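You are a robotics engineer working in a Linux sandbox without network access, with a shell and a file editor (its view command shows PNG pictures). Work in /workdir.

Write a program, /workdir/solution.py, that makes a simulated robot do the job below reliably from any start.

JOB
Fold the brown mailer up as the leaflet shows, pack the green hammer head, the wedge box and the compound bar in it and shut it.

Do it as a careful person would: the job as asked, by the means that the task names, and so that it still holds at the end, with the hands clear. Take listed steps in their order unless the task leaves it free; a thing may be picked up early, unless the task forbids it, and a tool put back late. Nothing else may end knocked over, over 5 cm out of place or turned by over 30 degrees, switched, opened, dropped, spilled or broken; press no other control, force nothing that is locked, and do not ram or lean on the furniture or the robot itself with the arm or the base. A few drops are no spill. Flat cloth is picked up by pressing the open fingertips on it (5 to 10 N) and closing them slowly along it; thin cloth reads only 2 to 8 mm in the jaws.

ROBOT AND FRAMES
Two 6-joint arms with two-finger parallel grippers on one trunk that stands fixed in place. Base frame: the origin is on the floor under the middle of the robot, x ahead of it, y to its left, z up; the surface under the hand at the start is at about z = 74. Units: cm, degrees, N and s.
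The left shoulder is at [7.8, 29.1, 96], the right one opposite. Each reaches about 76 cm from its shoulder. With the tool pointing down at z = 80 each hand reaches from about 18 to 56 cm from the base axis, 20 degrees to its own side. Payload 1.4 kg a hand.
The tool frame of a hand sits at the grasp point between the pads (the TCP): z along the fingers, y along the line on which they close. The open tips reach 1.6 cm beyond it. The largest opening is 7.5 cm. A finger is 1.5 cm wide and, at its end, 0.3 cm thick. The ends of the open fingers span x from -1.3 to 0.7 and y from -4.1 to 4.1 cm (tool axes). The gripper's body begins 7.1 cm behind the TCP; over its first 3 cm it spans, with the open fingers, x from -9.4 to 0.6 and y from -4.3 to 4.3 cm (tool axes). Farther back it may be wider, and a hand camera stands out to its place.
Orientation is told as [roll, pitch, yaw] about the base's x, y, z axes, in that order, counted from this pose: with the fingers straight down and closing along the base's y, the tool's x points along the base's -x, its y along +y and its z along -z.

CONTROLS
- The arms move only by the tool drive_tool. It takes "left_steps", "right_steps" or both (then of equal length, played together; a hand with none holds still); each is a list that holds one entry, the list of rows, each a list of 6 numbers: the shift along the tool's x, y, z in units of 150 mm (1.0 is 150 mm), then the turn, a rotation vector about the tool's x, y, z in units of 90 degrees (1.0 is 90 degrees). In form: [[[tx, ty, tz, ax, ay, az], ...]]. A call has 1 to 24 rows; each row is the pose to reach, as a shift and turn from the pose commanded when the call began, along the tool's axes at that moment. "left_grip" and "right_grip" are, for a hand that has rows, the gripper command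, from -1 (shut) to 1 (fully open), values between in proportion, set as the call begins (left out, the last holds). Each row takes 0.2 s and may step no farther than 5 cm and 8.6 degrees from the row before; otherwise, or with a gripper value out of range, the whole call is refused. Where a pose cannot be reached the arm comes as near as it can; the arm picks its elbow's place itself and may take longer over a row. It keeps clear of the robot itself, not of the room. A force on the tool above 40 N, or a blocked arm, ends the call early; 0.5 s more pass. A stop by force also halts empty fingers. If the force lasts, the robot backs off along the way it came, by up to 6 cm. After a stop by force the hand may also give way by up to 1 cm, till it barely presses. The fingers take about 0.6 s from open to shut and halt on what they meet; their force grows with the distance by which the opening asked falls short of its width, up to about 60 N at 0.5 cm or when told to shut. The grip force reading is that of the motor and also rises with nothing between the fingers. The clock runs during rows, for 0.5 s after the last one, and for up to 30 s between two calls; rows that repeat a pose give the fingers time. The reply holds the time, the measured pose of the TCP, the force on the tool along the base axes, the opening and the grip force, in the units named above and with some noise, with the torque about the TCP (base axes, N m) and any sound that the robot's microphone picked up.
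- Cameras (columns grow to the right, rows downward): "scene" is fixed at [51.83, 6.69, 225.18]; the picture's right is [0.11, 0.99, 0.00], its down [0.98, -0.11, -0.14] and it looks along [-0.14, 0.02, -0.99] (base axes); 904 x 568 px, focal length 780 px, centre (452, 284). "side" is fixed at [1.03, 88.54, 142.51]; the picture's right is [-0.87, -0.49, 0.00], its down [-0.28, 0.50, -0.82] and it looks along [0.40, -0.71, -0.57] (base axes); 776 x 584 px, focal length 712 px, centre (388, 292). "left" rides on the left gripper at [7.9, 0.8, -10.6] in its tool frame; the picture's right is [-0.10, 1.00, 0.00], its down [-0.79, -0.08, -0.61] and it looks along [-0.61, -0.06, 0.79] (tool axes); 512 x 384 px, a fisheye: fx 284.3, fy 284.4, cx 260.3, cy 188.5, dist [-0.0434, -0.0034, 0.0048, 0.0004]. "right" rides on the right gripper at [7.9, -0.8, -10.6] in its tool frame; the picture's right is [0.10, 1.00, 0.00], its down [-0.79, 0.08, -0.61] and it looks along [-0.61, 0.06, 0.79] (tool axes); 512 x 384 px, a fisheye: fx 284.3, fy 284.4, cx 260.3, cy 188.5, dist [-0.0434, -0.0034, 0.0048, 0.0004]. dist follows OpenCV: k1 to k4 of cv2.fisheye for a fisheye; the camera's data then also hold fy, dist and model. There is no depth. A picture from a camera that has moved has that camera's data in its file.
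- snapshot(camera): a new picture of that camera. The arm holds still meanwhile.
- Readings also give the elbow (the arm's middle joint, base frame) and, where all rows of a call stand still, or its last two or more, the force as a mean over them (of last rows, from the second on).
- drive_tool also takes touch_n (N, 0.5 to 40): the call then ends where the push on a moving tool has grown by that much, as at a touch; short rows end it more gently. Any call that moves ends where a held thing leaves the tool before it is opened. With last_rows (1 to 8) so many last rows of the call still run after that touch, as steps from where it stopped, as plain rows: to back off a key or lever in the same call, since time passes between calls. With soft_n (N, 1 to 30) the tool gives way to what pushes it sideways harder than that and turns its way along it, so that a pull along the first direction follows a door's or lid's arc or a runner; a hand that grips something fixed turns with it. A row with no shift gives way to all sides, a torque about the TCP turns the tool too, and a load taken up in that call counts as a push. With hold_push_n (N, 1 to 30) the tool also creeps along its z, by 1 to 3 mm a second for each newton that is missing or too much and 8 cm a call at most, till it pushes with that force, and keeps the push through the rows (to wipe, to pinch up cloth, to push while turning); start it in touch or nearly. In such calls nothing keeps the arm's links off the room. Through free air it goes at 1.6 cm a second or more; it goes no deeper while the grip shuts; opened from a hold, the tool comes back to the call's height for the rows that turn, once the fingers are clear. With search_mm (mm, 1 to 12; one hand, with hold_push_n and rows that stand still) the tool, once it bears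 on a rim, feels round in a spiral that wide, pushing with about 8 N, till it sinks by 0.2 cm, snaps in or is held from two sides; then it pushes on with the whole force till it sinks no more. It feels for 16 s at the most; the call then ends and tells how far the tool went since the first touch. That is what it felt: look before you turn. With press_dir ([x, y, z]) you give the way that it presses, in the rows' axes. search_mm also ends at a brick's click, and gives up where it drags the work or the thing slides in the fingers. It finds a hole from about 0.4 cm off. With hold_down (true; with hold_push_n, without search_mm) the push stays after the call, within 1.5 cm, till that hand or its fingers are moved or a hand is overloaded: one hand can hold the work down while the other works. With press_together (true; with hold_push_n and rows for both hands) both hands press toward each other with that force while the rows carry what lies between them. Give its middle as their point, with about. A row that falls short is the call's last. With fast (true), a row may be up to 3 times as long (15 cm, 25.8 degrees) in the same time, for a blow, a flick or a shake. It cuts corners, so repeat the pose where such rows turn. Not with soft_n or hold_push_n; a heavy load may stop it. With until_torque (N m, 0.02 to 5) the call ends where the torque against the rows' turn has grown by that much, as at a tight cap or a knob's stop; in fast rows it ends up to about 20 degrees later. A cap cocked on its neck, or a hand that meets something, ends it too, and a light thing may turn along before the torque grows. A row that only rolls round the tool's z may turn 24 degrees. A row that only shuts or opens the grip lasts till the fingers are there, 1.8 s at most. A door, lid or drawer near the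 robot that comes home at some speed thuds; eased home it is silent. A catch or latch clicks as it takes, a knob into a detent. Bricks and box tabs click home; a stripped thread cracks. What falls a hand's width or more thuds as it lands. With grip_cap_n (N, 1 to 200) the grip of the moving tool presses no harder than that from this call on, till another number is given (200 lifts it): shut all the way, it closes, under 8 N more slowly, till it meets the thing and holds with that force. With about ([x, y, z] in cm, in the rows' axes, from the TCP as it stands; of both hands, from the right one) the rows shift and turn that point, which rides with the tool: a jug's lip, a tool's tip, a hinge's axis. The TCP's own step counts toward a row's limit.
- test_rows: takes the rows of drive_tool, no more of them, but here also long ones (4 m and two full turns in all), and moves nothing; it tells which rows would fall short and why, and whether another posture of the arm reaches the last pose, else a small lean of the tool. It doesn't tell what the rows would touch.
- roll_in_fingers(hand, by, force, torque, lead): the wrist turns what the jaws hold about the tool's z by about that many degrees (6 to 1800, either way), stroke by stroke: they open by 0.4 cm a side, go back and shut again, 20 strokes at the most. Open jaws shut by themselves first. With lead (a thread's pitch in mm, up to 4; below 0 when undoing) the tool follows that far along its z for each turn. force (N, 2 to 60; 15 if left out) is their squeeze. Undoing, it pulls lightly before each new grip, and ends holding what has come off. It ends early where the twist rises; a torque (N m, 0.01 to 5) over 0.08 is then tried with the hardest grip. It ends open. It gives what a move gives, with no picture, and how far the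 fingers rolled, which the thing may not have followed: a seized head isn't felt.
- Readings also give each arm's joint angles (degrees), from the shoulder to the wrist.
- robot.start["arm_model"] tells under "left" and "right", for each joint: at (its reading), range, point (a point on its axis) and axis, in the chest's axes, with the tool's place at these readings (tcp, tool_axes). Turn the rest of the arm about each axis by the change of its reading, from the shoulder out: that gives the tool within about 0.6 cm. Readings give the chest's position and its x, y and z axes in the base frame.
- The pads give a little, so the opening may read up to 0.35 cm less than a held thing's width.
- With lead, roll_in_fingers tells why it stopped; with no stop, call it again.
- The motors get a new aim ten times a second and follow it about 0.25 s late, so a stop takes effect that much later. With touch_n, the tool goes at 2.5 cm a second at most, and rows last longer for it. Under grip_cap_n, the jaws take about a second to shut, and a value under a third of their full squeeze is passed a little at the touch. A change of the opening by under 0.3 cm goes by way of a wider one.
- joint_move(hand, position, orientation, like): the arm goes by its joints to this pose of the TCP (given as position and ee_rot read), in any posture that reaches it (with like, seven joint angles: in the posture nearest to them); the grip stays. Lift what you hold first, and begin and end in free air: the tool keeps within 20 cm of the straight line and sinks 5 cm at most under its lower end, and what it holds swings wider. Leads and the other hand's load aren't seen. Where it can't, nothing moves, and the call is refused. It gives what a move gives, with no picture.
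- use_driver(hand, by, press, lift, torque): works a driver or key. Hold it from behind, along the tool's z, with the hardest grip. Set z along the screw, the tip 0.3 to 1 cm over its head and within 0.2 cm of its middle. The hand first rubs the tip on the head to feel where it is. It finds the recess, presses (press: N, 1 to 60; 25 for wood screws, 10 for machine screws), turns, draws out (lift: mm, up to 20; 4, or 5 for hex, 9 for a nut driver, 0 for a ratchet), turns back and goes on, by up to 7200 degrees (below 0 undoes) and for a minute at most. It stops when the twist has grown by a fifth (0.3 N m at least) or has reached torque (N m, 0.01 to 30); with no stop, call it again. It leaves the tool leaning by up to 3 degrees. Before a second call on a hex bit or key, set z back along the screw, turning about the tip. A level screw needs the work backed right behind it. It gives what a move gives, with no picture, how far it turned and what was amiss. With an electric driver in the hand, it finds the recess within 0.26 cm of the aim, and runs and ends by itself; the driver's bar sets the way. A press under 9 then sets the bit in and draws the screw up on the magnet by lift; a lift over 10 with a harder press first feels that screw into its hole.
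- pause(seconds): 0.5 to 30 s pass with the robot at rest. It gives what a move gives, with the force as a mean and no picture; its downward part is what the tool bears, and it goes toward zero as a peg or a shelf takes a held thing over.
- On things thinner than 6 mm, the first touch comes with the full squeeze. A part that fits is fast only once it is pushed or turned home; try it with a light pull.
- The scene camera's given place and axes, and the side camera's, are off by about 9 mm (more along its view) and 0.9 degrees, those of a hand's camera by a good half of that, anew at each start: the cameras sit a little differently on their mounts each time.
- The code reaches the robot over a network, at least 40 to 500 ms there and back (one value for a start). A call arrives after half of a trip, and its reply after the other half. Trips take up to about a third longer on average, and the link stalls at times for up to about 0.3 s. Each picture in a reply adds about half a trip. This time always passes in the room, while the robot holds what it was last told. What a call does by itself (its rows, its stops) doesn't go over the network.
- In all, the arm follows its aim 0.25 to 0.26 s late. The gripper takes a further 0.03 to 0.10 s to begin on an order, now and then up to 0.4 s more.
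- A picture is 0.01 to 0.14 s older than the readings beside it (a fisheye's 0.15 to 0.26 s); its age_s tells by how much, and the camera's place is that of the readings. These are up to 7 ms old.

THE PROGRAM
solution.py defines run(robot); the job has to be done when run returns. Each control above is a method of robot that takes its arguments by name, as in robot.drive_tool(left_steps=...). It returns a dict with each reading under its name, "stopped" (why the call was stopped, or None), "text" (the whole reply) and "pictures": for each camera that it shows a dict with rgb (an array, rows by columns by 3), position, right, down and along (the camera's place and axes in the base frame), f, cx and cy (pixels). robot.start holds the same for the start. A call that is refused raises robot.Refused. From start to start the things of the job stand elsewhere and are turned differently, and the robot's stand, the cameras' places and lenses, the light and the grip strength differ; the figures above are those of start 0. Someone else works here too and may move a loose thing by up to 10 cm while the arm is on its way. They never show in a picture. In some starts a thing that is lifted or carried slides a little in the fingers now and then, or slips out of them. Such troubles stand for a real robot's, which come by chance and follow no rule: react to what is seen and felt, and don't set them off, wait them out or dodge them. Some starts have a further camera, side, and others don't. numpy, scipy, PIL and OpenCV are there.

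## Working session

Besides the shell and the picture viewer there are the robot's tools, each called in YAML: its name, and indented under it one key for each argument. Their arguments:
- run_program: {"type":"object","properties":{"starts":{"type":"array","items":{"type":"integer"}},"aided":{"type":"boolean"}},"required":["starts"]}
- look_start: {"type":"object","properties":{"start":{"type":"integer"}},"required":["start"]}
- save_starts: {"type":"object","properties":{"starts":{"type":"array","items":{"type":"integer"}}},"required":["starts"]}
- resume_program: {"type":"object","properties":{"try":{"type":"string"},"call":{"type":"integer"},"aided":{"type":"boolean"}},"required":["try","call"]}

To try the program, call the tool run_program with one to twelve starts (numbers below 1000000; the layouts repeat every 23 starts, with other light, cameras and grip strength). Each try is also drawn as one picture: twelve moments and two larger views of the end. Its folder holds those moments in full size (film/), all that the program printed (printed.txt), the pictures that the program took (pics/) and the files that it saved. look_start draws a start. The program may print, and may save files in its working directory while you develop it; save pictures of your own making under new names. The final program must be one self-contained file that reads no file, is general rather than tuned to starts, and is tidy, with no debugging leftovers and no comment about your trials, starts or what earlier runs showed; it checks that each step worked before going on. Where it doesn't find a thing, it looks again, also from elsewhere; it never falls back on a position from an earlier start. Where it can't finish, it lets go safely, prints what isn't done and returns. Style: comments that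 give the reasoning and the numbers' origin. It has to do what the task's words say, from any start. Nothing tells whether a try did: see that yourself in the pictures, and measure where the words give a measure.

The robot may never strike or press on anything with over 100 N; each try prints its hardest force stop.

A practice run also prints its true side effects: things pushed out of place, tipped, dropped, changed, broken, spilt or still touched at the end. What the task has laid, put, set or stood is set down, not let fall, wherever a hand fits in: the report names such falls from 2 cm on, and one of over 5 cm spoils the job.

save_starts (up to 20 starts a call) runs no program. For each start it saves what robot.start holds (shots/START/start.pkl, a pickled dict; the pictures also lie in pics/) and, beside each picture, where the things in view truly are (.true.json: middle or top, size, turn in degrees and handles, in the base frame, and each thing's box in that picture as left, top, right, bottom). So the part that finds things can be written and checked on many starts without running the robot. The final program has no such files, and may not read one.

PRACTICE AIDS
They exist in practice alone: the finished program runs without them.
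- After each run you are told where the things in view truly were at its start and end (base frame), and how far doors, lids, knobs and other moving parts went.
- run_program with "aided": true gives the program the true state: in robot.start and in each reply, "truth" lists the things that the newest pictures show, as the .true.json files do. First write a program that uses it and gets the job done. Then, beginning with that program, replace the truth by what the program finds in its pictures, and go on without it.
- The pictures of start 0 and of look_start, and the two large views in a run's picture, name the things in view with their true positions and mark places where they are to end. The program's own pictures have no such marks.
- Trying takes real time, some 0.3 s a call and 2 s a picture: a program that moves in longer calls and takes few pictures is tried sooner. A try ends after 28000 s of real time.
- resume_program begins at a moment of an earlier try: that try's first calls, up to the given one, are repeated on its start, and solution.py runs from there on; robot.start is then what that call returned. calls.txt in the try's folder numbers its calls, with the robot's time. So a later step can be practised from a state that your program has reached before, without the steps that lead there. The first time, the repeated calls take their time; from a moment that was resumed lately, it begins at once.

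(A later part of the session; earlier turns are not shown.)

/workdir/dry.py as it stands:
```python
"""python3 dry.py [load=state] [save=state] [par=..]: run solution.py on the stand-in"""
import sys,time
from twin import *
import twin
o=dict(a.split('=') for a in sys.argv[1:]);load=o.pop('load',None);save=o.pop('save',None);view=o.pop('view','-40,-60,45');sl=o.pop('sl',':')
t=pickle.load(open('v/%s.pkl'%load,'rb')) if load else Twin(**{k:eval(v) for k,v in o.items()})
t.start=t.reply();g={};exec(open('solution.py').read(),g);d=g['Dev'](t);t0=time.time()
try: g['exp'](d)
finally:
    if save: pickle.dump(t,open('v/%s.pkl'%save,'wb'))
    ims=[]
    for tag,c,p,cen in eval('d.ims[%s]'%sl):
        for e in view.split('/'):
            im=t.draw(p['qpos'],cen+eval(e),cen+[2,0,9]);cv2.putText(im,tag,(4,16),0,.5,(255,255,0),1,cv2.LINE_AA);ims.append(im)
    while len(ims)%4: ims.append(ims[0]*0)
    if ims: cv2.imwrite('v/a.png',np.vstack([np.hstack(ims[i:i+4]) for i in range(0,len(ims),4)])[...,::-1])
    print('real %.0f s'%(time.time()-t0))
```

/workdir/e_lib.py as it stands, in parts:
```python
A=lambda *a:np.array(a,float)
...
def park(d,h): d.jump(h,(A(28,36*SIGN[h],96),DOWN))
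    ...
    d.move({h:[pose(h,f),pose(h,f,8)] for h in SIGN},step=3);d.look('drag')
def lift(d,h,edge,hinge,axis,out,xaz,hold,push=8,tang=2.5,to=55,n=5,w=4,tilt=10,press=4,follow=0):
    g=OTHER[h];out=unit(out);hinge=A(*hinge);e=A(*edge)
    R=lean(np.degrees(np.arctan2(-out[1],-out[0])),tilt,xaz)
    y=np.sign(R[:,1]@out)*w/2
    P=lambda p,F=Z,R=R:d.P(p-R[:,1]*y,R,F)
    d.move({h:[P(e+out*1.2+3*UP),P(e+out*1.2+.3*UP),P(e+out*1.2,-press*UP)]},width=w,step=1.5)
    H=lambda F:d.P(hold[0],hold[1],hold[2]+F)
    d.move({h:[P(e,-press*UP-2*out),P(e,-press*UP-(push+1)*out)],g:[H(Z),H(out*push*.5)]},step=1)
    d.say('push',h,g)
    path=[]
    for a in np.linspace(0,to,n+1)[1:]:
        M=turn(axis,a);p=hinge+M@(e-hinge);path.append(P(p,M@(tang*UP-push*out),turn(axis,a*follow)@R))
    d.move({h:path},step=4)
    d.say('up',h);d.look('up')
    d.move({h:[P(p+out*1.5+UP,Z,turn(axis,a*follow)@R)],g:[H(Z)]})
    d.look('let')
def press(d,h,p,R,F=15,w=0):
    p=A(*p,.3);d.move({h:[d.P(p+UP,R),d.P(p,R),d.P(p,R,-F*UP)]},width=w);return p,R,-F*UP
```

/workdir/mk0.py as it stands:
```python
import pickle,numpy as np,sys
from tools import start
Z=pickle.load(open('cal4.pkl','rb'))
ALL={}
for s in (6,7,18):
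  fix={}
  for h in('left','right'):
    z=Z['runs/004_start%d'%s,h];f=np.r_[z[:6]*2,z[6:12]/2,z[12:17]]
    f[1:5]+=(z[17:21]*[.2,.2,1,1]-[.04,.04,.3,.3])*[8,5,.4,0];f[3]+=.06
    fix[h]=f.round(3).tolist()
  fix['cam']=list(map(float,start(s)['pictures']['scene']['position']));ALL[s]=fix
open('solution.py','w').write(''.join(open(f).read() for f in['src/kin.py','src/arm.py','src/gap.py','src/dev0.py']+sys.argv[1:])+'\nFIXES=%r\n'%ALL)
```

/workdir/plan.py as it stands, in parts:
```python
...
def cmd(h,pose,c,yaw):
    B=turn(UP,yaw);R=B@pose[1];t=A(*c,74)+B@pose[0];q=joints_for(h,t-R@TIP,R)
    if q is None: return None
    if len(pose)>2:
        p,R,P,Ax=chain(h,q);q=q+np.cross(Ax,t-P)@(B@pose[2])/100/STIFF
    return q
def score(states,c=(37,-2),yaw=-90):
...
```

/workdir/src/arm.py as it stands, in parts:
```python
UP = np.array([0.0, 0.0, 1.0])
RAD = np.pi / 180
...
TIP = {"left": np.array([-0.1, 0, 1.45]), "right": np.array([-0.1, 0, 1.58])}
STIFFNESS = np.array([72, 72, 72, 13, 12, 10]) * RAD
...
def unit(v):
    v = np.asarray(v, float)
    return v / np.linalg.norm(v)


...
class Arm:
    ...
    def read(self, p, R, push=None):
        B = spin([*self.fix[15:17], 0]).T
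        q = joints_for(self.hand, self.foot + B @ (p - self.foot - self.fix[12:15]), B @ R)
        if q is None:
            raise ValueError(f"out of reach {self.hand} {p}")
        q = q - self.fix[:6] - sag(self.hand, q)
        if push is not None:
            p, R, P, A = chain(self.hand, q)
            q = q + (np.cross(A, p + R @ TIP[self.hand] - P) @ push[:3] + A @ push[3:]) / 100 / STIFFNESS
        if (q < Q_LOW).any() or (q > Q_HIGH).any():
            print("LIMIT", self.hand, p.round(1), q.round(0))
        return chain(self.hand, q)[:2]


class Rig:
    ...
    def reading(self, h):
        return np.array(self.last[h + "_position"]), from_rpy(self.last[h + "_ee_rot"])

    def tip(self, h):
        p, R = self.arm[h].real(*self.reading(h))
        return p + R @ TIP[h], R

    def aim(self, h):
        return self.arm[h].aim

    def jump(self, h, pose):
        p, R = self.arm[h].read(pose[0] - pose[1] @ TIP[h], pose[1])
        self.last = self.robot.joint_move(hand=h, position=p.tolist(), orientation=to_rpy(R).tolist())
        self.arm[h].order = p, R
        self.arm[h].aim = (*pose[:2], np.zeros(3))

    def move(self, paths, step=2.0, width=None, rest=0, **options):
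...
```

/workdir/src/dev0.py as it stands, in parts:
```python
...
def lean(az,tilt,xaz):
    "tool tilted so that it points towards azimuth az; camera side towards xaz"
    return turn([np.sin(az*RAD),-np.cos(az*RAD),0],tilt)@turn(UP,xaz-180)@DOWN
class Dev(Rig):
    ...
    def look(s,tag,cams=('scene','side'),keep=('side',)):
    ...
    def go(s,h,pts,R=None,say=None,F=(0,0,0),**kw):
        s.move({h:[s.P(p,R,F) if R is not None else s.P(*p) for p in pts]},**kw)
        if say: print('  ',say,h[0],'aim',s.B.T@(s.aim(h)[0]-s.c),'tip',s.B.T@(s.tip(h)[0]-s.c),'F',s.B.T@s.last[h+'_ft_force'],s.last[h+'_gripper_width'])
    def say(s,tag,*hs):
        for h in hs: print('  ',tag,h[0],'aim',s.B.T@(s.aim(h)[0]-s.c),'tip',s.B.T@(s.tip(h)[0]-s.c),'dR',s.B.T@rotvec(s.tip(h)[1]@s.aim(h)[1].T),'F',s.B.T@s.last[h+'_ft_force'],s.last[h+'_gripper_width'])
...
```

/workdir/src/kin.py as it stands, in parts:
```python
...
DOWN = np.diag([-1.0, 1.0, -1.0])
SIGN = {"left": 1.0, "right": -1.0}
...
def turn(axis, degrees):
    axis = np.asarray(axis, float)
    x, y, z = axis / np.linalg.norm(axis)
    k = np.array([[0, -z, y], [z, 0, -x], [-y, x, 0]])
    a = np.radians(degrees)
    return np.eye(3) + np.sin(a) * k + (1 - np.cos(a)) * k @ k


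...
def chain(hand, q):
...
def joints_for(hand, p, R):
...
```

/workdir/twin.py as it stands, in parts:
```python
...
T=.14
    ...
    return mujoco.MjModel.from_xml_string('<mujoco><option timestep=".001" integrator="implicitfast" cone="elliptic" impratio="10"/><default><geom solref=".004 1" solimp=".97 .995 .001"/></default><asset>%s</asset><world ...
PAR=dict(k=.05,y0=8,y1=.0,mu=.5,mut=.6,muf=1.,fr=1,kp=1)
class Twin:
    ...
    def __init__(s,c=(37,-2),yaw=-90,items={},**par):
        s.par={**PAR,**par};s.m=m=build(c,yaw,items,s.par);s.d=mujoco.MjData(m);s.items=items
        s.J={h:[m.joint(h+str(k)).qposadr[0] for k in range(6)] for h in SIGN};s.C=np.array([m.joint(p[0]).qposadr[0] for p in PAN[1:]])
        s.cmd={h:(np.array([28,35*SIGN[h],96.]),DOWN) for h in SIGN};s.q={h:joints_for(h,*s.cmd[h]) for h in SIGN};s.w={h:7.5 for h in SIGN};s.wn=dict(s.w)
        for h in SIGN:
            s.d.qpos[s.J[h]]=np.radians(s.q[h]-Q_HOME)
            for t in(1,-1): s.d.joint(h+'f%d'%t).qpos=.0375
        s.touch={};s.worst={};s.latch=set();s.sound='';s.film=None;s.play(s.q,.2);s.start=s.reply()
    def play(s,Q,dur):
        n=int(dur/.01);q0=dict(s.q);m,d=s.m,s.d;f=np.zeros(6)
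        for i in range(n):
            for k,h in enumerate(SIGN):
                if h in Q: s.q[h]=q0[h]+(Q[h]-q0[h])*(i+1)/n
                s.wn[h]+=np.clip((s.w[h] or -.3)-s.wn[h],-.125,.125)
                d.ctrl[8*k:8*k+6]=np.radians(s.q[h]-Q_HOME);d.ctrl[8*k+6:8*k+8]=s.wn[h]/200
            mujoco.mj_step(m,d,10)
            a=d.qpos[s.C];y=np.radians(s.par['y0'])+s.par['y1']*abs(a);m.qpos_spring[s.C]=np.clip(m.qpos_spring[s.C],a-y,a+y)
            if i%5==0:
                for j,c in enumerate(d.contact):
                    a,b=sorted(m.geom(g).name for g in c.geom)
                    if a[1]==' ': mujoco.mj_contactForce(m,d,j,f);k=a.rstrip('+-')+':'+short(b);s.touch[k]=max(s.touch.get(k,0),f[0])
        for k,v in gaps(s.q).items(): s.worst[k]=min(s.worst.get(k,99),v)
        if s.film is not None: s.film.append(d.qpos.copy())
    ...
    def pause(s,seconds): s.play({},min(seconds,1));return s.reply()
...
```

View /workdir/v/a.png

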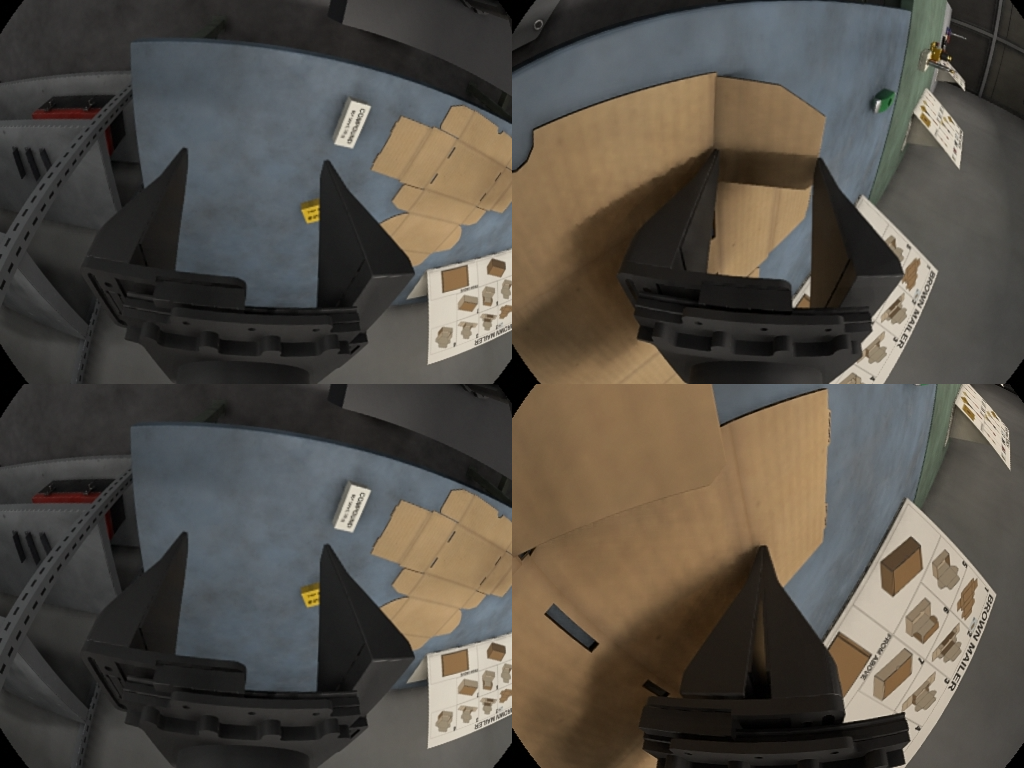

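```bash
cd /workdir && python3 - <<'E'
s=open('twin.py').read()
s=s.replace("PAR=dict(k=.05,y0=8,","PAR=dict(k=.02,y0=40,")
s=s.replace("m.qpos_spring[s.C]=np.clip(m.qpos_spring[s.C],a-y,a+y)","top=np.maximum(s.top,a);m.qpos_spring[s.C]=np.clip(m.qpos_spring[s.C]+(np.minimum(top,1.05)-np.minimum(s.top,1.05))/3,a-y,a+y);s.top=top")
s=s.replace("s.touch={};s.worst={};s.latch","s.top=0*s.C;s.touch={};s.worst={};s.latch")
open('twin.py','w').write(s)
s=open('e_lib.py').read()
a=s.index("def lift(");b=s.index("def press(")
s=s[:a]+s[b:]+'''
def nip(d,h,H,out,W,xaz,to=35,N=16,cap=10):
    out=unit(out);ax=np.cross(out,UP);w=min(7.5,W+.9);R0=lean(0,0,xaz);I=A(*H,.28)-out*.4
    def P(a,F=0,s=1,z=0):
        M=turn(ax,a-2.2);r=M@out*w/2;f=-F*UP
        return d.c+d.B@(I+r+z*UP+off),d.B@M@R0,np.r_[d.B@f,d.B@np.cross(-r*(2*s-1),f)]
    off=Z;d.jump(h,P(0,z=6))
    for k in range(3):
        w=min(7.5,W+.9);off=Z;d.move({h:[P(0,z=.8)]},width=w,grip_cap_n=200)
        off=d.B.T@(d.aim(h)[0]-d.tip(h)[0])*[1,1,0]
        d.move({h:[P(0),P(0,N,.7)]},step=.5)
        d.move({h:[P(0,N,s) for s in(.75,.8,.85,.9)]},width=W-.8,grip_cap_n=cap);w=d.last[h+'_gripper_width']
        d.move({h:[P(a,N,1.05) for a in(1,2,3,4,6,8,11,14)]});print('  nip',w,d.last[h+'_gripper_width'],d.last['clock'])
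        if d.last[h+'_gripper_width']>W-.65: break
        d.move({h:[P(0,z=1)]});d.look('miss')
    d.move({h:[P(a,N,1.05) for a in np.linspace(14,to,5)[1:]]});w+=1
    d.move({h:[P(to,6)]},width=w,grip_cap_n=200);d.move({h:[P(to/2,3),P(5),P(0,z=5)]},step=3)
def sweep(d,h,name,s,side,R,series,r=5.3):
    "s=+1 back wall, -1 front wall"
    P=lambda a,u=8.5,back=0:(A(u*side,s*(6.15+r*np.cos(a*RAD)+(.6+back)*np.sin(a*RAD)),.14+r*np.sin(a*RAD)-.4*np.cos(a*RAD)),R,Z)
    G=lambda u,z,F=0:(A(u*side,s*(6.15+r-.7),z),R,-F*UP)
    d.go(h,[G(17.5,4),G(17,.6),G(16.5,.3,1)]);d.say('down',h);d.go(h,[G(13,.3,1),G(12,.7),P(15,10.5),P(25,9),P(35)],step=1);d.say('in',h);d.look('in')
    a0=35
    for to,t in series:
        d.go(h,[P(a) for a in np.linspace(a0,to,int(abs(to-a0)/12)+2)[1:]]);a0=to
        if t: d.last=d.robot.pause(seconds=t)
        d.look(None,cams=('side',));print('  ',to,name,d.ang[name],d.ang['l'],'F',d.B.T@d.last[h+'_ft_force'],'dp',d.B.T@(d.tip(h)[0]-d.aim(h)[0]))
'''
open('e_lib.py','w').write(s)
E
cat > e3.py <<'E'
def exp(d):
    park(d,L);park(d,Rt)
    nip(d,Rt,(10,-9),(1,0,0),5.75,-90,40);nip(d,Rt,(10,8.5),(1,0,0),5.75,-90);d.look('nipped')
    R=lean(175,60,-95);d.jump(Rt,d.P(A(18,10,7),R))
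    Rh=lean(45,48,-50);d.jump(L,d.P(A(-4,-1,6),Rh));press(d,L,(-4,-1),Rh)
    sweep(d,Rt,'bw',1,1,R,[(60,0),(90,0),(35,0),(110,0),(55,0),(125,0),(70,0),(125,10),(70,0),(140,0),(80,0),(80,15)]);d.look('back')
    d.go(Rt,[(19,9,8),(20,-10,8)],R,step=4)
    Rg=lean(0,35,180);d.go(L,[((-4,-1,.3),Rh),((-4,-1,2),Rh),((-5,0,3),Rg)]);press(d,L,(-4,1),Rg)
    R=lean(140,60,30);d.jump(Rt,d.P(A(18,-11,7),R))
    sweep(d,Rt,'fw',-1,1,R,[(60,0),(90,0)]);d.look('front')
E
python3 mk0.py e_lib.py e3.py && python3 dry.py c=37.3,-3.6 yaw=-98 view=-40,-60,45/50,30,40 2>&1 | cut -c1-200|tail -44
```

```text
   down r aim [16.5  10.75  0.3 ] tip [17.77 11.1   3.33] dR [-3.63  2.86 -3.41] F [11.26 -4.07 13.99] 6.94
   in r aim [ 8.5  10.84  2.85] tip [ 9.86 13.27  3.25] dR [ 5.04 -1.36 -1.93] F [4.94 5.69 0.63] 6.97
in t 37.3 [37.3 -3.6] -98 0 rbe=12.8 rfe=13.3 
      L f0:floor=17 R f0:rbe=4 R f0:table=50 R f1:rbe=4 | bodyl=1.4
   60 bw 12.3 -2.6 F [2.77 8.19 0.14] dp [0.97 3.29 0.81]
   90 bw 25.6 -2.4 F [2.6  9.99 0.92] dp [0.96 4.69 1.34]
   35 bw 1.3 -1.8 F [2.43 0.67 1.66] dp [1.07 2.49 0.43]
   110 bw 30.5 -2.3 F [ 2.9  11.34  2.26] dp [0.91 5.98 2.01]
   55 bw 5.5 -1.0 F [-1.37 -2.94  0.87] dp [-0.13 -0.1   0.02]
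   125 bw 5.5 -1.0 F [ 1.5   2.49 -1.15] dp [ 0.1   0.06 -0.05]
   70 bw 5.5 -1.0 F [-1.38 -3.01  0.98] dp [-0.12 -0.09  0.04]
   125 bw 5.5 -1.0 F [ 1.5   2.49 -1.15] dp [ 0.11  0.07 -0.05]
   70 bw 5.5 -1.0 F [-1.38 -3.01  0.98] dp [-0.12 -0.09  0.04]
   140 bw 5.5 -1.0 F [1.81 1.45 1.14] dp [0.07 0.22 0.21]
   80 bw 5.5 -1.0 F [-1.4  -2.92  0.97] dp [-0.12 -0.09  0.04]
   80 bw 5.5 -1.0 F [-1.38 -2.89  0.97] dp [-0.12 -0.09  0.04]
back t 56.7 [36.9 -3.6] -100 0 bw=5.5 l=-1 rbe=11.7 rfe=13.3 
      L f0:floor=17 R f0:rbe=9 R f1:rbe=6 | bodyl=1.4
LIMIT right [ 22.  -20.4  81.7] [  55.  189.  186. -255.  103.  -62.]
LIMIT right [ 22.1 -20.1  80.2] [  55.  165.  185. -229.  103.  -63.]
LIMIT right [ 22.3 -19.9  78.7] [  55.  146.  183. -209.  103.  -63.]
LIMIT right [ 22.3 -19.7  77. ] [  56.  133.  180. -193.  104.  -62.]
LIMIT right [ 22.4 -19.4  75.3] [  57.  125.  177. -181.  104.  -61.]
LIMIT right [ 22.5 -18.9  75. ] [  58.  122.  177. -176.  106.  -60.]
   down r aim [ 16.5  -10.75   0.3 ] tip [16.64 -9.58  3.27] dR [ 4.09 -1.2  -2.17] F [ 36.61 -35.49  50.42] 6.9
LIMIT right [ 22.6 -18.1  75. ] [  61.  115.  177. -170.  108.  -59.]
LIMIT right [ 22.8 -17.2  75. ] [  63.  109.  177. -163.  110.  -58.]
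LIMIT right [ 22.9 -16.3  75. ] [  65.  102.  177. -156.  111.  -57.]
LIMIT right [ 23.1 -15.5  75. ] [  66.   96.  177. -149.  112.  -56.]
LIMIT right [ 23.2 -15.   75.2] [  67.   91.  177. -146.  113.  -56.]
LIMIT right [ 23.2 -14.5  75.4] [  67.   87.  178. -142.  113.  -56.]
LIMIT right [ 23.  -13.7  75.7] [  70.   81.  178. -135.  115.  -54.]
LIMIT right [ 22.8 -12.9  75.9] [  72.   75.  177. -128.  117.  -53.]
LIMIT right [ 23.1 -12.2  76.3] [  72.   69.  177. -121.  117.  -53.]
LIMIT right [ 23.3 -11.5  76.8] [  72.   62.  177. -115.  117.  -53.]
LIMIT right [ 23.8 -11.   77.6] [  71.   55.  177. -108.  116.  -53.]
   in r aim [  8.5  -10.84   2.85] tip [15.84 -9.51  3.04] dR [  5.73 -14.85  -5.98] F [ 21.91 -11.59  12.75] 6.95
in t 71.1 [35.8 -2.1] -110 0 bw=5.4 l=-1 rbe=11.7 rfe=13.3 
      L f0:floor=16 R arm14:rfe=131 R cam:table=536 R f0:table=269 R f2:table=164 R f3:table=164 | bodyl=1.4 !!bodyr=-9.5 !!limr=-166.9
   60 fw 12.7 -1.0 F [ 2.4  -3.87 -4.22] dp [ 1.05 -0.23 -0.97]
   90 fw 16.2 -1.0 F [ 3.97 -9.15 -1.98] dp [ 0.96 -1.72 -1.97]
front t 73.5 [36.1 -2.1] -109 0 bw=5.2 fw=16.2 l=-1 rbe=11.7 rfe=13.8 
      L f0:floor=12 R f0:fw=6 R f0:rfe=4 R f0:table=45 R f1:rfe=1 | !!bodyr=-3.1 limr=2.8
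real 12 s
```

View /workdir/v/a.png

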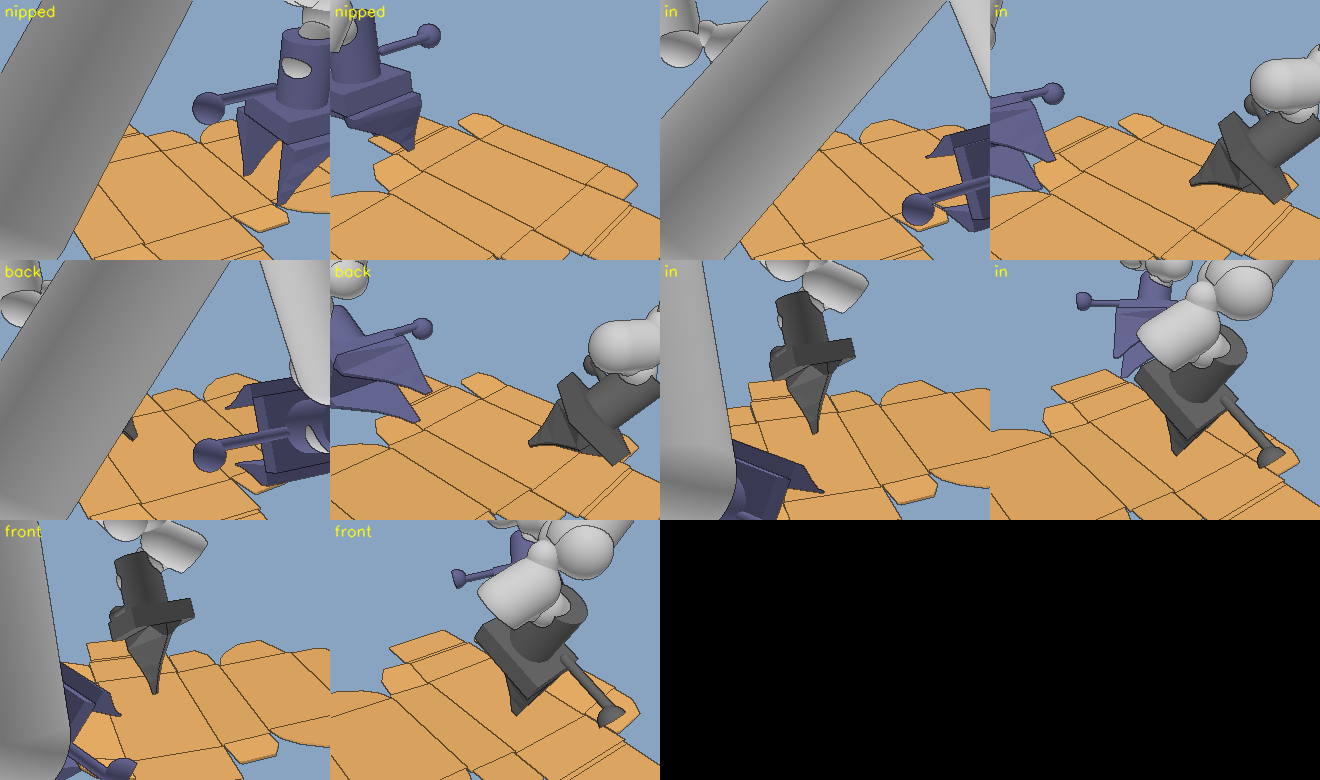

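```bash
cd /workdir && sed -i 's/G(16.5,.3,1)\]);/G(16.5,.3,1)],width=0);/' e_lib.py && sed -i 's/R=lean(140,60,30)/R=lean(205,55,-65)/' e3.py && sed -i 's/            print("LIMIT", self.hand, p.round(1), q.round(0))/            raise ValueError(f"LIMIT {self.hand} {p.round(1)} {q.round(0)}")/' src/arm.py && python3 mk0.py e_lib.py e3.py && python3 dry.py c=37.3,-3.6 yaw=-98 view=-10,-40,65/50,-30,40 2>&1 | cut -c1-200|tail -24
```

```text
      L f0:floor=20 R f0:rbe=6 R f0:table=2 R f1:rbe=7 R f2:rbe=8 | bodyl=1.4
   60 bw 28.0 -2.4 F [ 6.59  5.03 -3.66] dp [ 2.26  1.43 -1.76]
   90 bw 46.0 -1.9 F [ 6.71  7.13 -3.8 ] dp [ 2.41  2.53 -1.56]
   35 bw 14.3 -2.6 F [ 5.62 -2.95  0.19] dp [ 1.97  0.61 -1.13]
   110 bw 56.3 -1.5 F [ 6.42  8.62 -2.78] dp [ 2.42  3.54 -1.02]
   55 bw 28.2 -2.4 F [ 5.48 -2.26 -1.08] dp [ 2.27  0.95 -1.61]
   125 bw 61.3 -1.3 F [ 6.58  9.5  -1.22] dp [ 2.37  4.39 -0.38]
   70 bw 37.1 -2.2 F [ 5.39 -1.34 -1.64] dp [ 2.37  1.33 -1.82]
   125 bw 61.5 -1.3 F [ 7.03  8.61 -1.55] dp [ 2.43  4.26 -0.44]
   70 bw 36.0 -2.2 F [ 5.75 -1.6  -1.5 ] dp [ 2.39  1.22 -1.82]
   140 bw 63.9 -1.2 F [7.15 9.77 0.57] dp [2.22 5.1  0.46]
   80 bw 39.7 -2.1 F [ 4.99 -1.29 -1.44] dp [ 2.14  1.31 -1.7 ]
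   80 bw 39.8 -2.1 F [ 5.82  4.96 -2.84] dp [ 2.    1.51 -1.65]
back t 56.7 [37.7 -2.9] -95 0 bw=39.8 l=-2.1 rbe=76.4 rfe=13.3 
      L f0:floor=20 R f0:rbe=9 R f1:rbe=0 R f2:rbe=1 | bodyl=1.4
   down r aim [ 16.5  -10.75   0.3 ] tip [ 16.82 -10.73   0.17] dR [ 0.49 -0.55  0.32] F [ 1.79 -0.9   1.91] -0.09
   in r aim [  8.5  -10.84   2.85] tip [  9.08 -11.32   2.72] dR [-0.77 -1.27  0.04] F [ 3.25 -2.17  1.76] -0.09
in t 71.1 [37.5 -1.1] -103 0 bw=21.5 fw=3.3 l=-1.9 rbe=36.8 rfe=62.1 
      L f0:floor=17 R f0:rbe=6 R f0:rfe=4 R f0:table=13 R f1:rfe=16 | bodyl=1.4 !!bodyr=-1.6
   60 fw 3.1 -1.9 F [ 1.27 -1.5  -2.53] dp [ 0.75 -0.34 -0.94]
   90 fw 11.6 -1.9 F [ 0.59 -4.5   0.8 ] dp [ 0.43 -0.81 -0.28]
front t 73.5 [37.5 -1.1] -103 0 bw=21.5 fw=11.6 l=-1.9 rbe=36.8 rfe=108 
      L f0:floor=5 R f0:rfe=4 R f1:rfe=3 | bodyr=1.1
real 14 s
```

View /workdir/v/a.png

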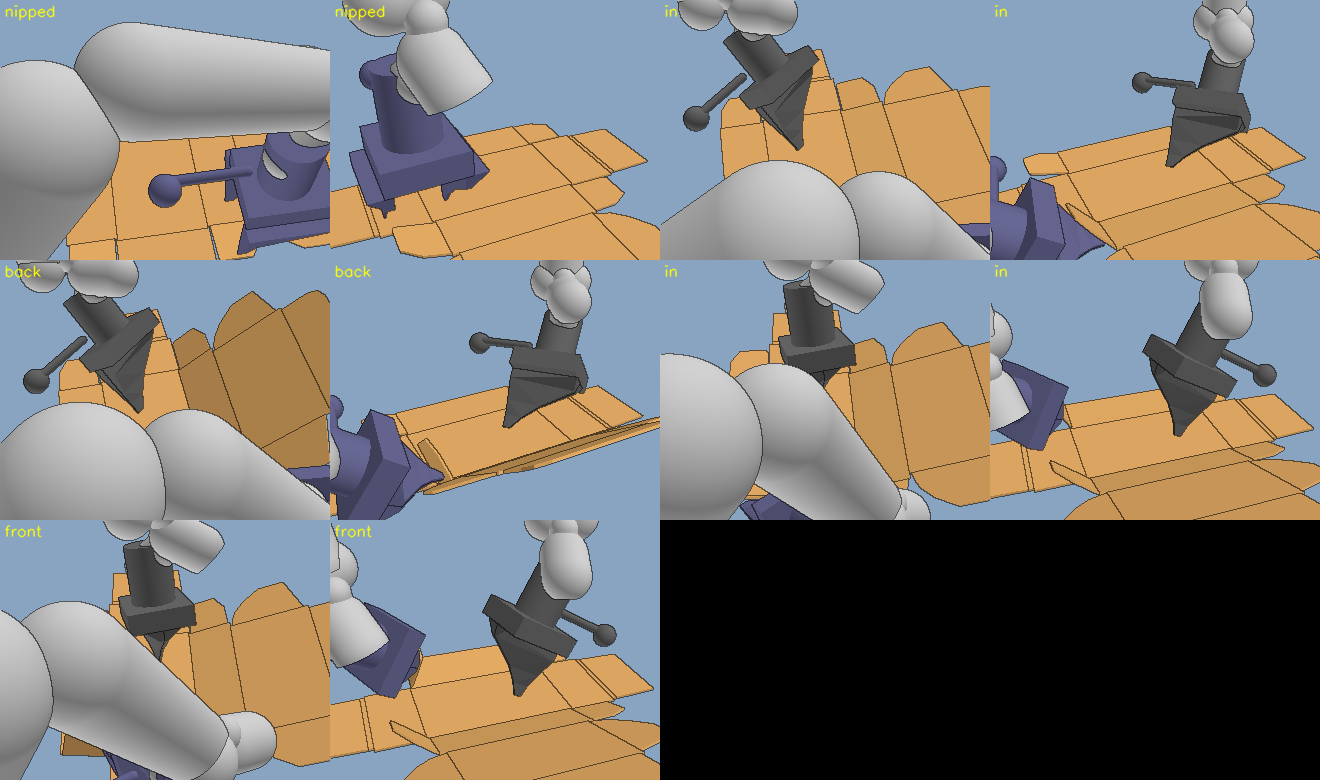

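```bash
cd /workdir && cat >> plan.py <<'E'
def table(h,pts,c=(40,0),yaw=-90,F=Z,azs=range(0,360,30),tilts=(0,20,35,50,60,70),other=None):
    "best score over camera roll; prints score(camera azimuth relative to az)"
    B=turn(UP,yaw);g=OTHER[h];o=other or (B.T@(A(25,45*SIGN[g],100)-A(*c,74)),B.T@DOWN)
    print(h,pts,'tilts',tilts)
    for az in azs:
        row=[]
        for t in tilts:
            S=[(score([((A(*p),lean(az,t,az+x),A(*F)),o)[::1 if h=='left' else -1] for p in pts],c,yaw)[0],x) for x in(-90,0,90,180)]
            row.append(' '.join('%s%d'%('RFLB'[(x+90)//90],min(9,s)) if s>1 else '..' for s,x in S))
        print('%4d  '%az+' | '.join(row))
OTHER={'left':'right','right':'left'}
E
python3 -c "
from plan import *
table('right',[(5,-14,0),(3,-12,0),(3,-7,6),(3,-1,4)],azs=range(75,200,15))
table('right',[(17,12,0),(9,12,0),(9,7,6),(9,1,4)],azs=range(135,250,15))
"
```

```text
right [(5, -14, 0), (3, -12, 0), (3, -7, 6), (3, -1, 4)] tilts (0, 20, 35, 50, 60, 70)
  75  R2 .. .. .. | R1 .. .. .. | .. .. .. .. | .. .. .. .. | .. .. .. .. | .. .. .. ..
  90  R2 .. .. .. | R2 .. .. .. | .. .. .. .. | .. .. .. .. | .. .. .. .. | .. .. .. ..
 105  R2 .. .. .. | .. .. .. .. | .. .. .. .. | .. .. .. .. | .. .. .. .. | .. .. .. ..
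 120  R2 .. L2 .. | .. .. .. .. | .. .. .. .. | .. .. .. .. | .. .. .. .. | .. .. .. ..
 135  .. .. L2 B2 | .. .. .. .. | .. .. .. .. | .. .. .. .. | .. .. .. .. | .. .. .. ..
 150  .. .. .. B2 | .. .. .. B1 | .. .. .. .. | .. .. .. .. | .. .. .. .. | .. .. .. ..
 165  .. .. .. B2 | .. .. .. B2 | .. .. .. B2 | .. .. .. B2 | .. .. .. .. | .. .. .. ..
 180  .. .. .. B2 | .. .. .. B2 | .. .. .. B2 | .. .. .. B2 | .. .. .. .. | .. .. .. ..
 195  .. .. .. B2 | .. F2 L1 B2 | .. F2 L2 B2 | .. F1 L2 B2 | .. .. L2 .. | .. .. L2 ..
right [(17, 12, 0), (9, 12, 0), (9, 7, 6), (9, 1, 4)] tilts (0, 20, 35, 50, 60, 70)
 135  R1 .. L2 .. | .. .. L2 B2 | .. .. L2 B2 | R2 .. L2 B2 | R2 .. L2 .. | .. .. .. ..
 150  .. .. L2 .. | .. .. L2 B2 | .. .. L2 B2 | .. .. L2 B2 | .. .. L2 .. | .. .. L2 ..
 165  .. .. .. B2 | .. .. L2 B2 | .. .. L2 B2 | .. .. L2 B2 | .. .. L2 .. | .. .. L2 ..
 180  .. F1 .. B2 | .. F2 L2 B2 | .. F2 L2 B2 | .. F1 L2 B2 | .. .. L2 .. | .. .. L2 ..
 195  .. F2 .. B2 | .. F2 .. B2 | .. F2 .. B2 | .. F1 .. B2 | .. .. .. .. | .. .. .. ..
 210  .. F2 .. B2 | .. F2 .. B2 | .. .. .. .. | .. .. .. .. | .. .. .. .. | .. .. .. ..
 225  .. F2 .. B1 | .. .. .. .. | .. .. .. .. | .. .. .. .. | .. .. .. .. | .. .. .. ..
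 240  .. F2 .. .. | .. .. .. .. | .. .. .. .. | .. .. .. .. | .. .. .. .. | .. .. .. ..
```

```bash
cd /workdir && python3 -c "
from plan import *
B=turn(UP,-90);o=(B.T@(A(25,45,100)-A(40,0,74)),B.T@DOWN)
print(cmd('left',o,(40,0),-90))
for t in (0,20,35,50):
  for p in [(5,-14,0),(3,-1,4)]:
    r=(A(*p),lean(135,t,225));print(t,p,cmd('right',r,(40,0),-90).round(),{k:round(float(v),1) for k,v in score([(o,r)],(40,0),-90)[1].items()})
"
```

```text
[-32.77   1.5   95.    83.5   90.   -32.77]
0 (5, -14, 0) [ 44.  31. 123.  27.  90.  89.] {'arm': 25.9, 'hand': 41.9, 'bodyl': 8.3, 'liml': 2.2, 'bodyr': 2.5, 'limr': 14.7, 'tabl': 19.8, 'tabr': 11.1}
0 (3, -1, 4) [34. 45. 85. 50. 90. 79.] {'arm': 30.6, 'hand': 37.9, 'bodyl': 8.3, 'liml': 2.2, 'bodyr': 8.3, 'limr': 19.0, 'tabl': 19.8, 'tabr': 15.0}
20 (5, -14, 0) [ 43.  22. 145.  -7.  89.  88.] {'arm': 27.9, 'hand': 45.6, 'bodyl': 8.3, 'liml': 2.2, 'bodyr': -3.2, 'limr': 14.8, 'tabl': 19.8, 'tabr': 9.5}
20 (3, -1, 4) [ 32.  31. 113.  16.  85.  77.] {'arm': 31.1, 'hand': 41.3, 'bodyl': 8.3, 'liml': 2.2, 'bodyr': 8.1, 'limr': 20.3, 'tabl': 19.8, 'tabr': 13.5}
35 (5, -14, 0) [ 43.  25. 160. -40.  89.  88.] {'arm': 29.9, 'hand': 48.6, 'bodyl': 8.3, 'liml': 2.2, 'bodyr': -3.2, 'limr': 7.7, 'tabl': 19.8, 'tabr': 7.7}
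35 (3, -1, 4) [ 30.  27. 130. -12.  81.  78.] {'arm': 31.9, 'hand': 44.0, 'bodyl': 8.3, 'liml': 2.2, 'bodyr': 7.8, 'limr': 20.2, 'tabl': 19.8, 'tabr': 11.7}
50 (5, -14, 0) [ 43.  47. 168. -85.  88.  88.] {'arm': 32.1, 'hand': 51.5, 'bodyl': 8.3, 'liml': 2.2, 'bodyr': -4.5, 'limr': 1.6, 'tabl': 19.8, 'tabr': 5.5}
50 (3, -1, 4) [ 28.  32. 143. -44.  77.  79.] {'arm': 33.1, 'hand': 46.8, 'bodyl': 8.3, 'liml': 2.2, 'bodyr': 7.5, 'limr': 16.1, 'tabl': 19.8, 'tabr': 9.5}
```

```bash
cd /workdir && sed -i 's/A(25,45\*SIGN\[g\],100)/A(28,45*SIGN[g],90)/' plan.py && python3 -c "
from plan import *
table('right',[(5,-14,0),(3,-12,0),(3,-7,6),(3,-1,4)],azs=range(90,200,15),c=(41,0))
table('right',[(17,12,0),(9,12,0),(9,7,6),(9,1,4)],azs=range(150,200,15),c=(41,0))
table('left',[(-4,0,0)],F=A(0,0,-15),azs=range(0,80,15),c=(41,0))
"
```

```text
right [(5, -14, 0), (3, -12, 0), (3, -7, 6), (3, -1, 4)] tilts (0, 20, 35, 50, 60, 70)
  90  R8 .. .. .. | R4 .. .. .. | .. .. .. .. | .. .. .. .. | .. .. .. .. | .. .. .. ..
 105  R8 .. .. .. | R2 .. .. .. | .. .. .. .. | .. .. .. .. | .. .. .. .. | .. .. .. ..
 120  R5 .. L7 B2 | .. .. .. .. | .. .. .. .. | .. .. .. .. | .. .. .. .. | .. .. .. ..
 135  R2 .. L4 B4 | .. .. .. .. | .. .. .. .. | .. .. .. .. | .. .. .. .. | .. .. .. ..
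 150  R1 .. L2 B7 | .. .. .. B3 | .. .. .. B1 | .. .. .. .. | .. .. .. .. | .. .. .. ..
 165  .. .. .. B8 | .. .. .. B7 | .. .. .. B7 | .. .. .. B3 | .. .. .. .. | .. .. .. ..
 180  .. .. .. B8 | .. .. .. B7 | .. .. .. B7 | .. .. .. B3 | .. .. .. .. | .. .. .. ..
 195  .. .. .. B8 | .. F4 L3 B7 | .. F4 L4 B7 | .. F1 L5 B3 | .. .. L3 .. | .. .. L2 ..
right [(17, 12, 0), (9, 12, 0), (9, 7, 6), (9, 1, 4)] tilts (0, 20, 35, 50, 60, 70)
 150  .. .. .. .. | .. .. L8 B8 | .. .. L7 B7 | .. .. L5 B3 | .. .. L3 .. | .. .. L2 ..
 165  .. .. .. .. | .. .. L8 B8 | .. .. L7 B7 | .. .. L5 B3 | .. .. L3 .. | .. .. L2 ..
 180  .. F1 .. B5 | .. F5 L8 B8 | .. F4 L7 B7 | .. F1 L5 B3 | .. .. L3 .. | .. .. .. ..
 195  .. F8 .. B8 | .. F7 .. B8 | .. F4 .. B7 | .. .. .. B3 | .. .. .. .. | .. .. .. ..
left [(-4, 0, 0)] tilts (0, 20, 35, 50, 60, 70)
   0  R8 .. .. B8 | R8 F1 .. B8 | R7 F2 .. B7 | R4 F1 .. B4 | R3 .. .. B1 | R1 .. .. ..
  15  R8 .. .. B8 | R8 .. .. B8 | R7 .. .. B7 | R4 .. .. B4 | R3 .. .. B1 | R1 .. .. ..
  30  R8 .. L4 B8 | R8 .. L4 B8 | R7 .. L5 B7 | R4 .. L4 B5 | R2 .. L2 B2 | .. .. .. ..
  45  R8 .. L8 B8 | R8 .. L8 B8 | R7 .. L7 B7 | R4 .. L4 B5 | R2 .. .. B2 | .. .. .. ..
  60  R8 .. L8 B8 | R8 .. L8 B8 | R7 .. L7 B7 | R5 .. L2 B5 | R2 .. .. B2 | .. .. .. ..
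  75  R5 .. L8 B8 | R5 .. L8 B8 | R6 .. L7 B7 | R4 .. L3 B3 | .. .. .. B2 | .. .. .. ..
```

```bash
cd /workdir && python3 - <<'E'
s=open('src/arm.py').read()
s=s.replace("    def jump(self, h, pose):",'''    def load(self, h):
        q = joints_for(h, *self.reading(h))
        p, R, P, A = chain(h, q)
        J = np.c_[np.cross(A, p + R @ TIP[h] - P), A] / 100
        return np.linalg.lstsq(J[:, :3] / STIFFNESS[:, None] ** 0.5, (joints_for(h, *self.arm[h].order) - q) * STIFFNESS ** 0.5, rcond=None)[0]

    def jump(self, h, pose):''')
open('src/arm.py','w').write(s)
s=open('e_lib.py').read()
s=s[:s.index("def sweep(")]+'''
def sweep(d,h,name,s,P,a0,series):
    F=Z
    for to,t in series:
        n=int(abs(to-a0)/22)+1 if to>a0 else 1
        for k in range(n):
            a1=a0+(to-a0)/(n-k);nrm=lambda a:A(0,-s*np.sin(a*RAD),np.cos(a*RAD))
            f=np.clip(nrm(a0)@d.B.T@d.load(h),0,12)*(to>=a0)
            d.go(h,[(*P(a),f*nrm(a)) for a in np.linspace(a0,a1,int(abs(a1-a0)/12)+2)[1:]]);a0=a1
        if t: d.last=d.robot.pause(seconds=t)
        d.ang.pop(name,0);d.look(None,cams=('side',))
        if name not in d.ang: d.look(None,cams=('scene',L))
        print('  ',to,name,d.ang.get(name),d.ang['l'],'ff %.1f'%f,'F',d.B.T@d.last[h+'_ft_force'],'dp',d.B.T@(d.tip(h)[0]-d.aim(h)[0]))
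'''
s=s.replace("def nip(d,h,H,out,W,xaz,to=35,N=16,cap=10):","def nip(d,h,H,out,W,xaz,to=35,N=16,cap=10,slack=.9):").replace("W+.9","W+slack").replace(";w+=1\n",";w=min(7.5,W+slack)\n")
open('e_lib.py','w').write(s)
E
cat > e3.py <<'E'
def exp(d):
    park(d,L);park(d,Rt)
    nip(d,Rt,(5,-6.15),(0,-1,0),6.7,0,35,cap=12);d.look('nipped');nip(d,Rt,(11.4,6.15),(0,1,0),6.4,0,45,cap=12,slack=.75);d.look('nipped')
    R=lean(170,60,-100);d.jump(Rt,d.P(A(18,15,9),R))
    Rh=lean(45,48,-50);d.jump(L,d.P(A(-4,-1,6),Rh));press(d,L,(-4,-1),Rh)
    r=9.5
    P=lambda a,u=7.5:(A(u,6.15+r*np.cos(a*RAD)+.6*np.sin(a*RAD),.14+r*np.sin(a*RAD)-.4*np.cos(a*RAD)),R)
    d.go(Rt,[(17,15.5,6),(16.5,16,3),(16,16,.55)],R,width=0,say='down');d.go(Rt,[(11,16,.55),P(15,9)[0],P(25)[0]],R,step=1,say='in');d.look('in')
    sweep(d,Rt,'bw',1,P,25,[(60,0),(90,0),(35,0),(110,0),(55,0),(125,0),(70,0),(125,10),(70,0),(140,0),(80,0),(79,15)]);d.look('back')
    d.go(Rt,[(19,10,10),(22,-10,9)],R,step=4)
    Rg=lean(0,35,180);d.go(L,[((-4,-1,.3),Rh),((-4,-3,2),Rh),((-5,-2,3),Rg)]);press(d,L,(-4,0),Rg)
    R=lean(180,25,0);d.jump(Rt,d.P(A(6,-14,7),R))
    def P(a):
        r=np.interp(a,[60,90],[6.7,5.5]);return A(6,-6.15-r*np.cos(a*RAD)-.45,.14+r*np.sin(a*RAD)-np.interp(a,[60,90,130],[1.2,0,-.2])),R
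    d.go(Rt,[(6,-14,.4),P(12)[0]],R,say='down');d.go(Rt,[(*P(a),A(0,4,f)) for a,f in((12,0),(20,1.5),(30,2.5),(40,2.5))],say='in');d.look('in')
    sweep(d,Rt,'fw',-1,P,40,[(60,0),(90,0),(40,0),(110,0),(55,0),(130,0),(70,0)]);d.look('front')
E
python3 mk0.py e_lib.py e3.py && python3 dry.py c=37.3,-3.6 yaw=-98 view=10,-60,45/50,-10,40 2>&1 | cut -c1-200|tail -44
```

```text
  nip 6.9 6.53 11.3
nipped t 15.6 [37.4 -3.6] -98 0 fw=11.3 
      R f0:floor=18 R f0:fw=36 R f0:table=17 | 
  nip 6.59 6.08 23.3
nipped t 28.6 [37.1 -3.4] -99 6 bw=9 fw=11.3 rbe=4.3 
      R f0:rbe=38 R f0:row=18 R f0:table=0 | 
   down r aim [16.   16.    0.55] tip [16.15 15.83  0.57] F [ 0.56 -2.25  0.72] -0.09
   in r aim [ 7.5  15.01  3.79] tip [ 9.5  16.37  3.08] F [ 6.59  4.12 -1.09] -0.09
in t 38.3 [37.6 -3.2] -96 0 bw=13.9 fw=11.3 l=1.3 rbe=4.3 rlw=43.2 
      L f0:floor=21 R f0:rlw=4 R f1:rlw=4 | bodyl=1.4
   60 bw 49.4 8.3 ff 2.4 F [ 6.85  5.62 -2.41] dp [ 1.96  1.1  -0.97]
   90 bw 79.4 16.3 ff 3.8 F [10.16  6.3  -0.32] dp [ 2.38  1.15 -1.04]
   35 bw 43.7 9.6 ff 0.0 F [ 2.21 -1.84  1.68] dp [0.91 0.96 0.8 ]
   110 bw 98.2 -30.8 ff 6.3 F [ 8.21 10.05  0.51] dp [ 1.83  2.11 -0.33]
   55 bw 55.6 4.6 ff 0.0 F [ 3.35 -3.1   0.9 ] dp [0.94 0.45 0.07]
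   125 bw 121.0 -44.4 ff 7.4 F [11.05  8.82  3.8 ] dp [ 1.72  2.08 -0.16]
   70 bw 75.0 -8.3 ff 0.0 F [ 3.57 -2.98  1.04] dp [0.83 0.4  0.06]
   125 bw 117.0 -29.8 ff 4.7 F [10.69  7.75  3.34] dp [1.55 2.64 0.39]
   70 bw 74.8 -6.8 ff 0.0 F [ 3.6  -2.82  2.08] dp [0.71 0.54 0.53]
   140 bw 118.2 4.9 ff 5.7 F [ 5.98  7.88 11.35] dp [0.39 3.13 1.84]
   80 bw 85.7 -1.5 ff 0.0 F [-0.79 -2.85  0.79] dp [-0.05  0.02  0.11]
   79 bw 85.4 -1.7 ff 0.0 F [-0.86 -2.83  0.82] dp [-0.07  0.01  0.13]
back t 66.4 [37.2 -2.6] -97 0 bw=85.4 fw=11.3 l=-1.7 llw=-6.3 rbe=4.5 rlw=17.3 
      L f0:floor=21 L plate:llw=5 R f0:lid=9 R f0:rlw=9 R f1:rlw=4 R f2:rlw=7 R f3:rlw=8 R plate:rlw=15 | bodyl=1.4
   down r aim [  6.   -13.15   0.33] tip [  6.1  -13.3    0.35] F [ 0.93 -2.68  1.22] -0.09
   in r aim [  6.   -11.73   3.25] tip [  5.96 -11.72   3.28] F [ 0.19 -5.89 -2.07] -0.09
in t 79.8 [37.2 -2.5] -97 0 bw=80 fw=38.2 l=-5.3 llw=-6.3 rbe=4.4 rlw=14.8 
      L f0:floor=16 R f0:fw=4 R plate:rlw=0 | bodyl=1.4 !!bodyr=-1.6
   60 fw 54.8 -5.3 ff 4.3 F [ 0.05 -6.23 -1.95] dp [ 0.06 -0.36 -0.08]
   90 fw 91.9 -5.3 ff 4.4 F [ 1.71 -6.98  1.92] dp [0.   0.3  0.28]
   40 fw 51.6 -5.3 ff 0.0 F [0.68 1.52 1.67] dp [-0.11  0.16  0.19]
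   110 fw 101.8 -5.3 ff 3.8 F [ 1.62 -7.56  3.97] dp [ 0.14 -0.61  0.15]
   55 fw 61.7 -5.3 ff 0.0 F [-0.86  2.78 -0.44] dp [ 0.01  0.06 -0.04]
   130 fw 125.5 -5.3 ff 5.9 F [ 1.38 -7.93  5.56] dp [ 0.06 -0.26  0.15]
   70 fw 85.4 -5.3 ff 0.0 F [-0.8   2.79 -0.33] dp [ 0.02  0.06 -0.04]
front t 94.4 [37.3 -2.5] -97 0 bw=80 fw=85.4 l=-5.3 llw=-6.3 rbe=4.4 rlw=14.8 
      L f0:floor=8 L f2:fw=2 R f0:fw=8 | 
real 13 s
```

View /workdir/v/a.png

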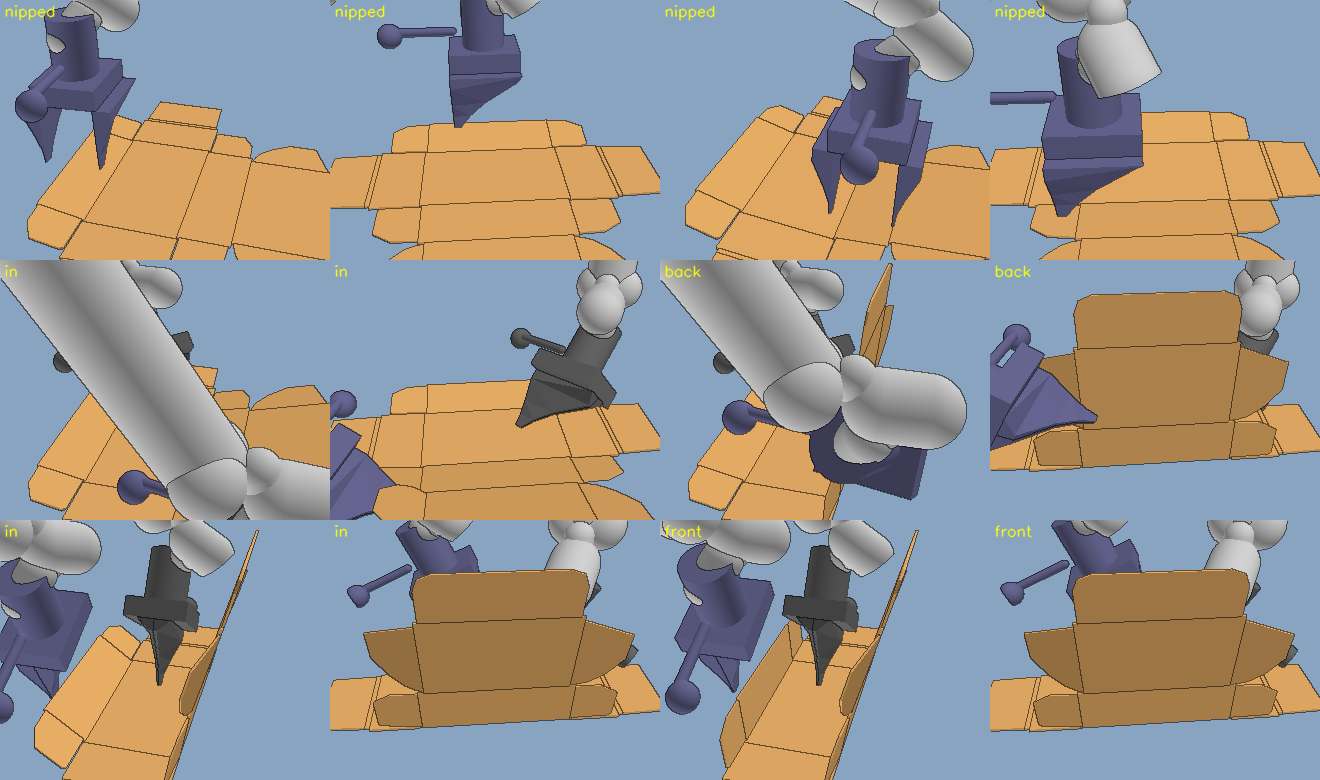

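```bash
cd /workdir && sed -i 's/Rh=lean(45,48,-50)/Rh=lean(60,58,-30)/; s/(-4,-1/(-4,-2/g; s/R=lean(180,25,0)/R=lean(205,35,0)/' e3.py && python3 mk0.py e_lib.py e3.py && python3 dry.py c=37.3,-3.6 yaw=-98 sl=:0 2>&1 | cut -c1-200|grep "|"
```

```text
      R f0:floor=18 R f0:fw=36 R f0:table=17 | 
      R f0:rbe=38 R f0:row=18 R f0:table=0 | 
      L f0:floor=21 R f0:rlw=2 R f1:rlw=4 | !!bodyl=-1.0
      L f0:floor=20 L plate:llw=1 R f0:lid=4 R f0:rlw=7 R f1:rlw=4 R f2:rlw=7 R f3:rlw=8 R plate:rlw=15 | !!bodyl=-1.0
      L arm10:tf=0 L f0:floor=16 R f0:fw=4 R f1:fw=4 | !!bodyl=-1.0 !!bodyr=-1.6
      L arm10:tf=0 L f0:floor=8 R arm10:tf=0 R f0:fw=6 R f1:fw=5 | 
```

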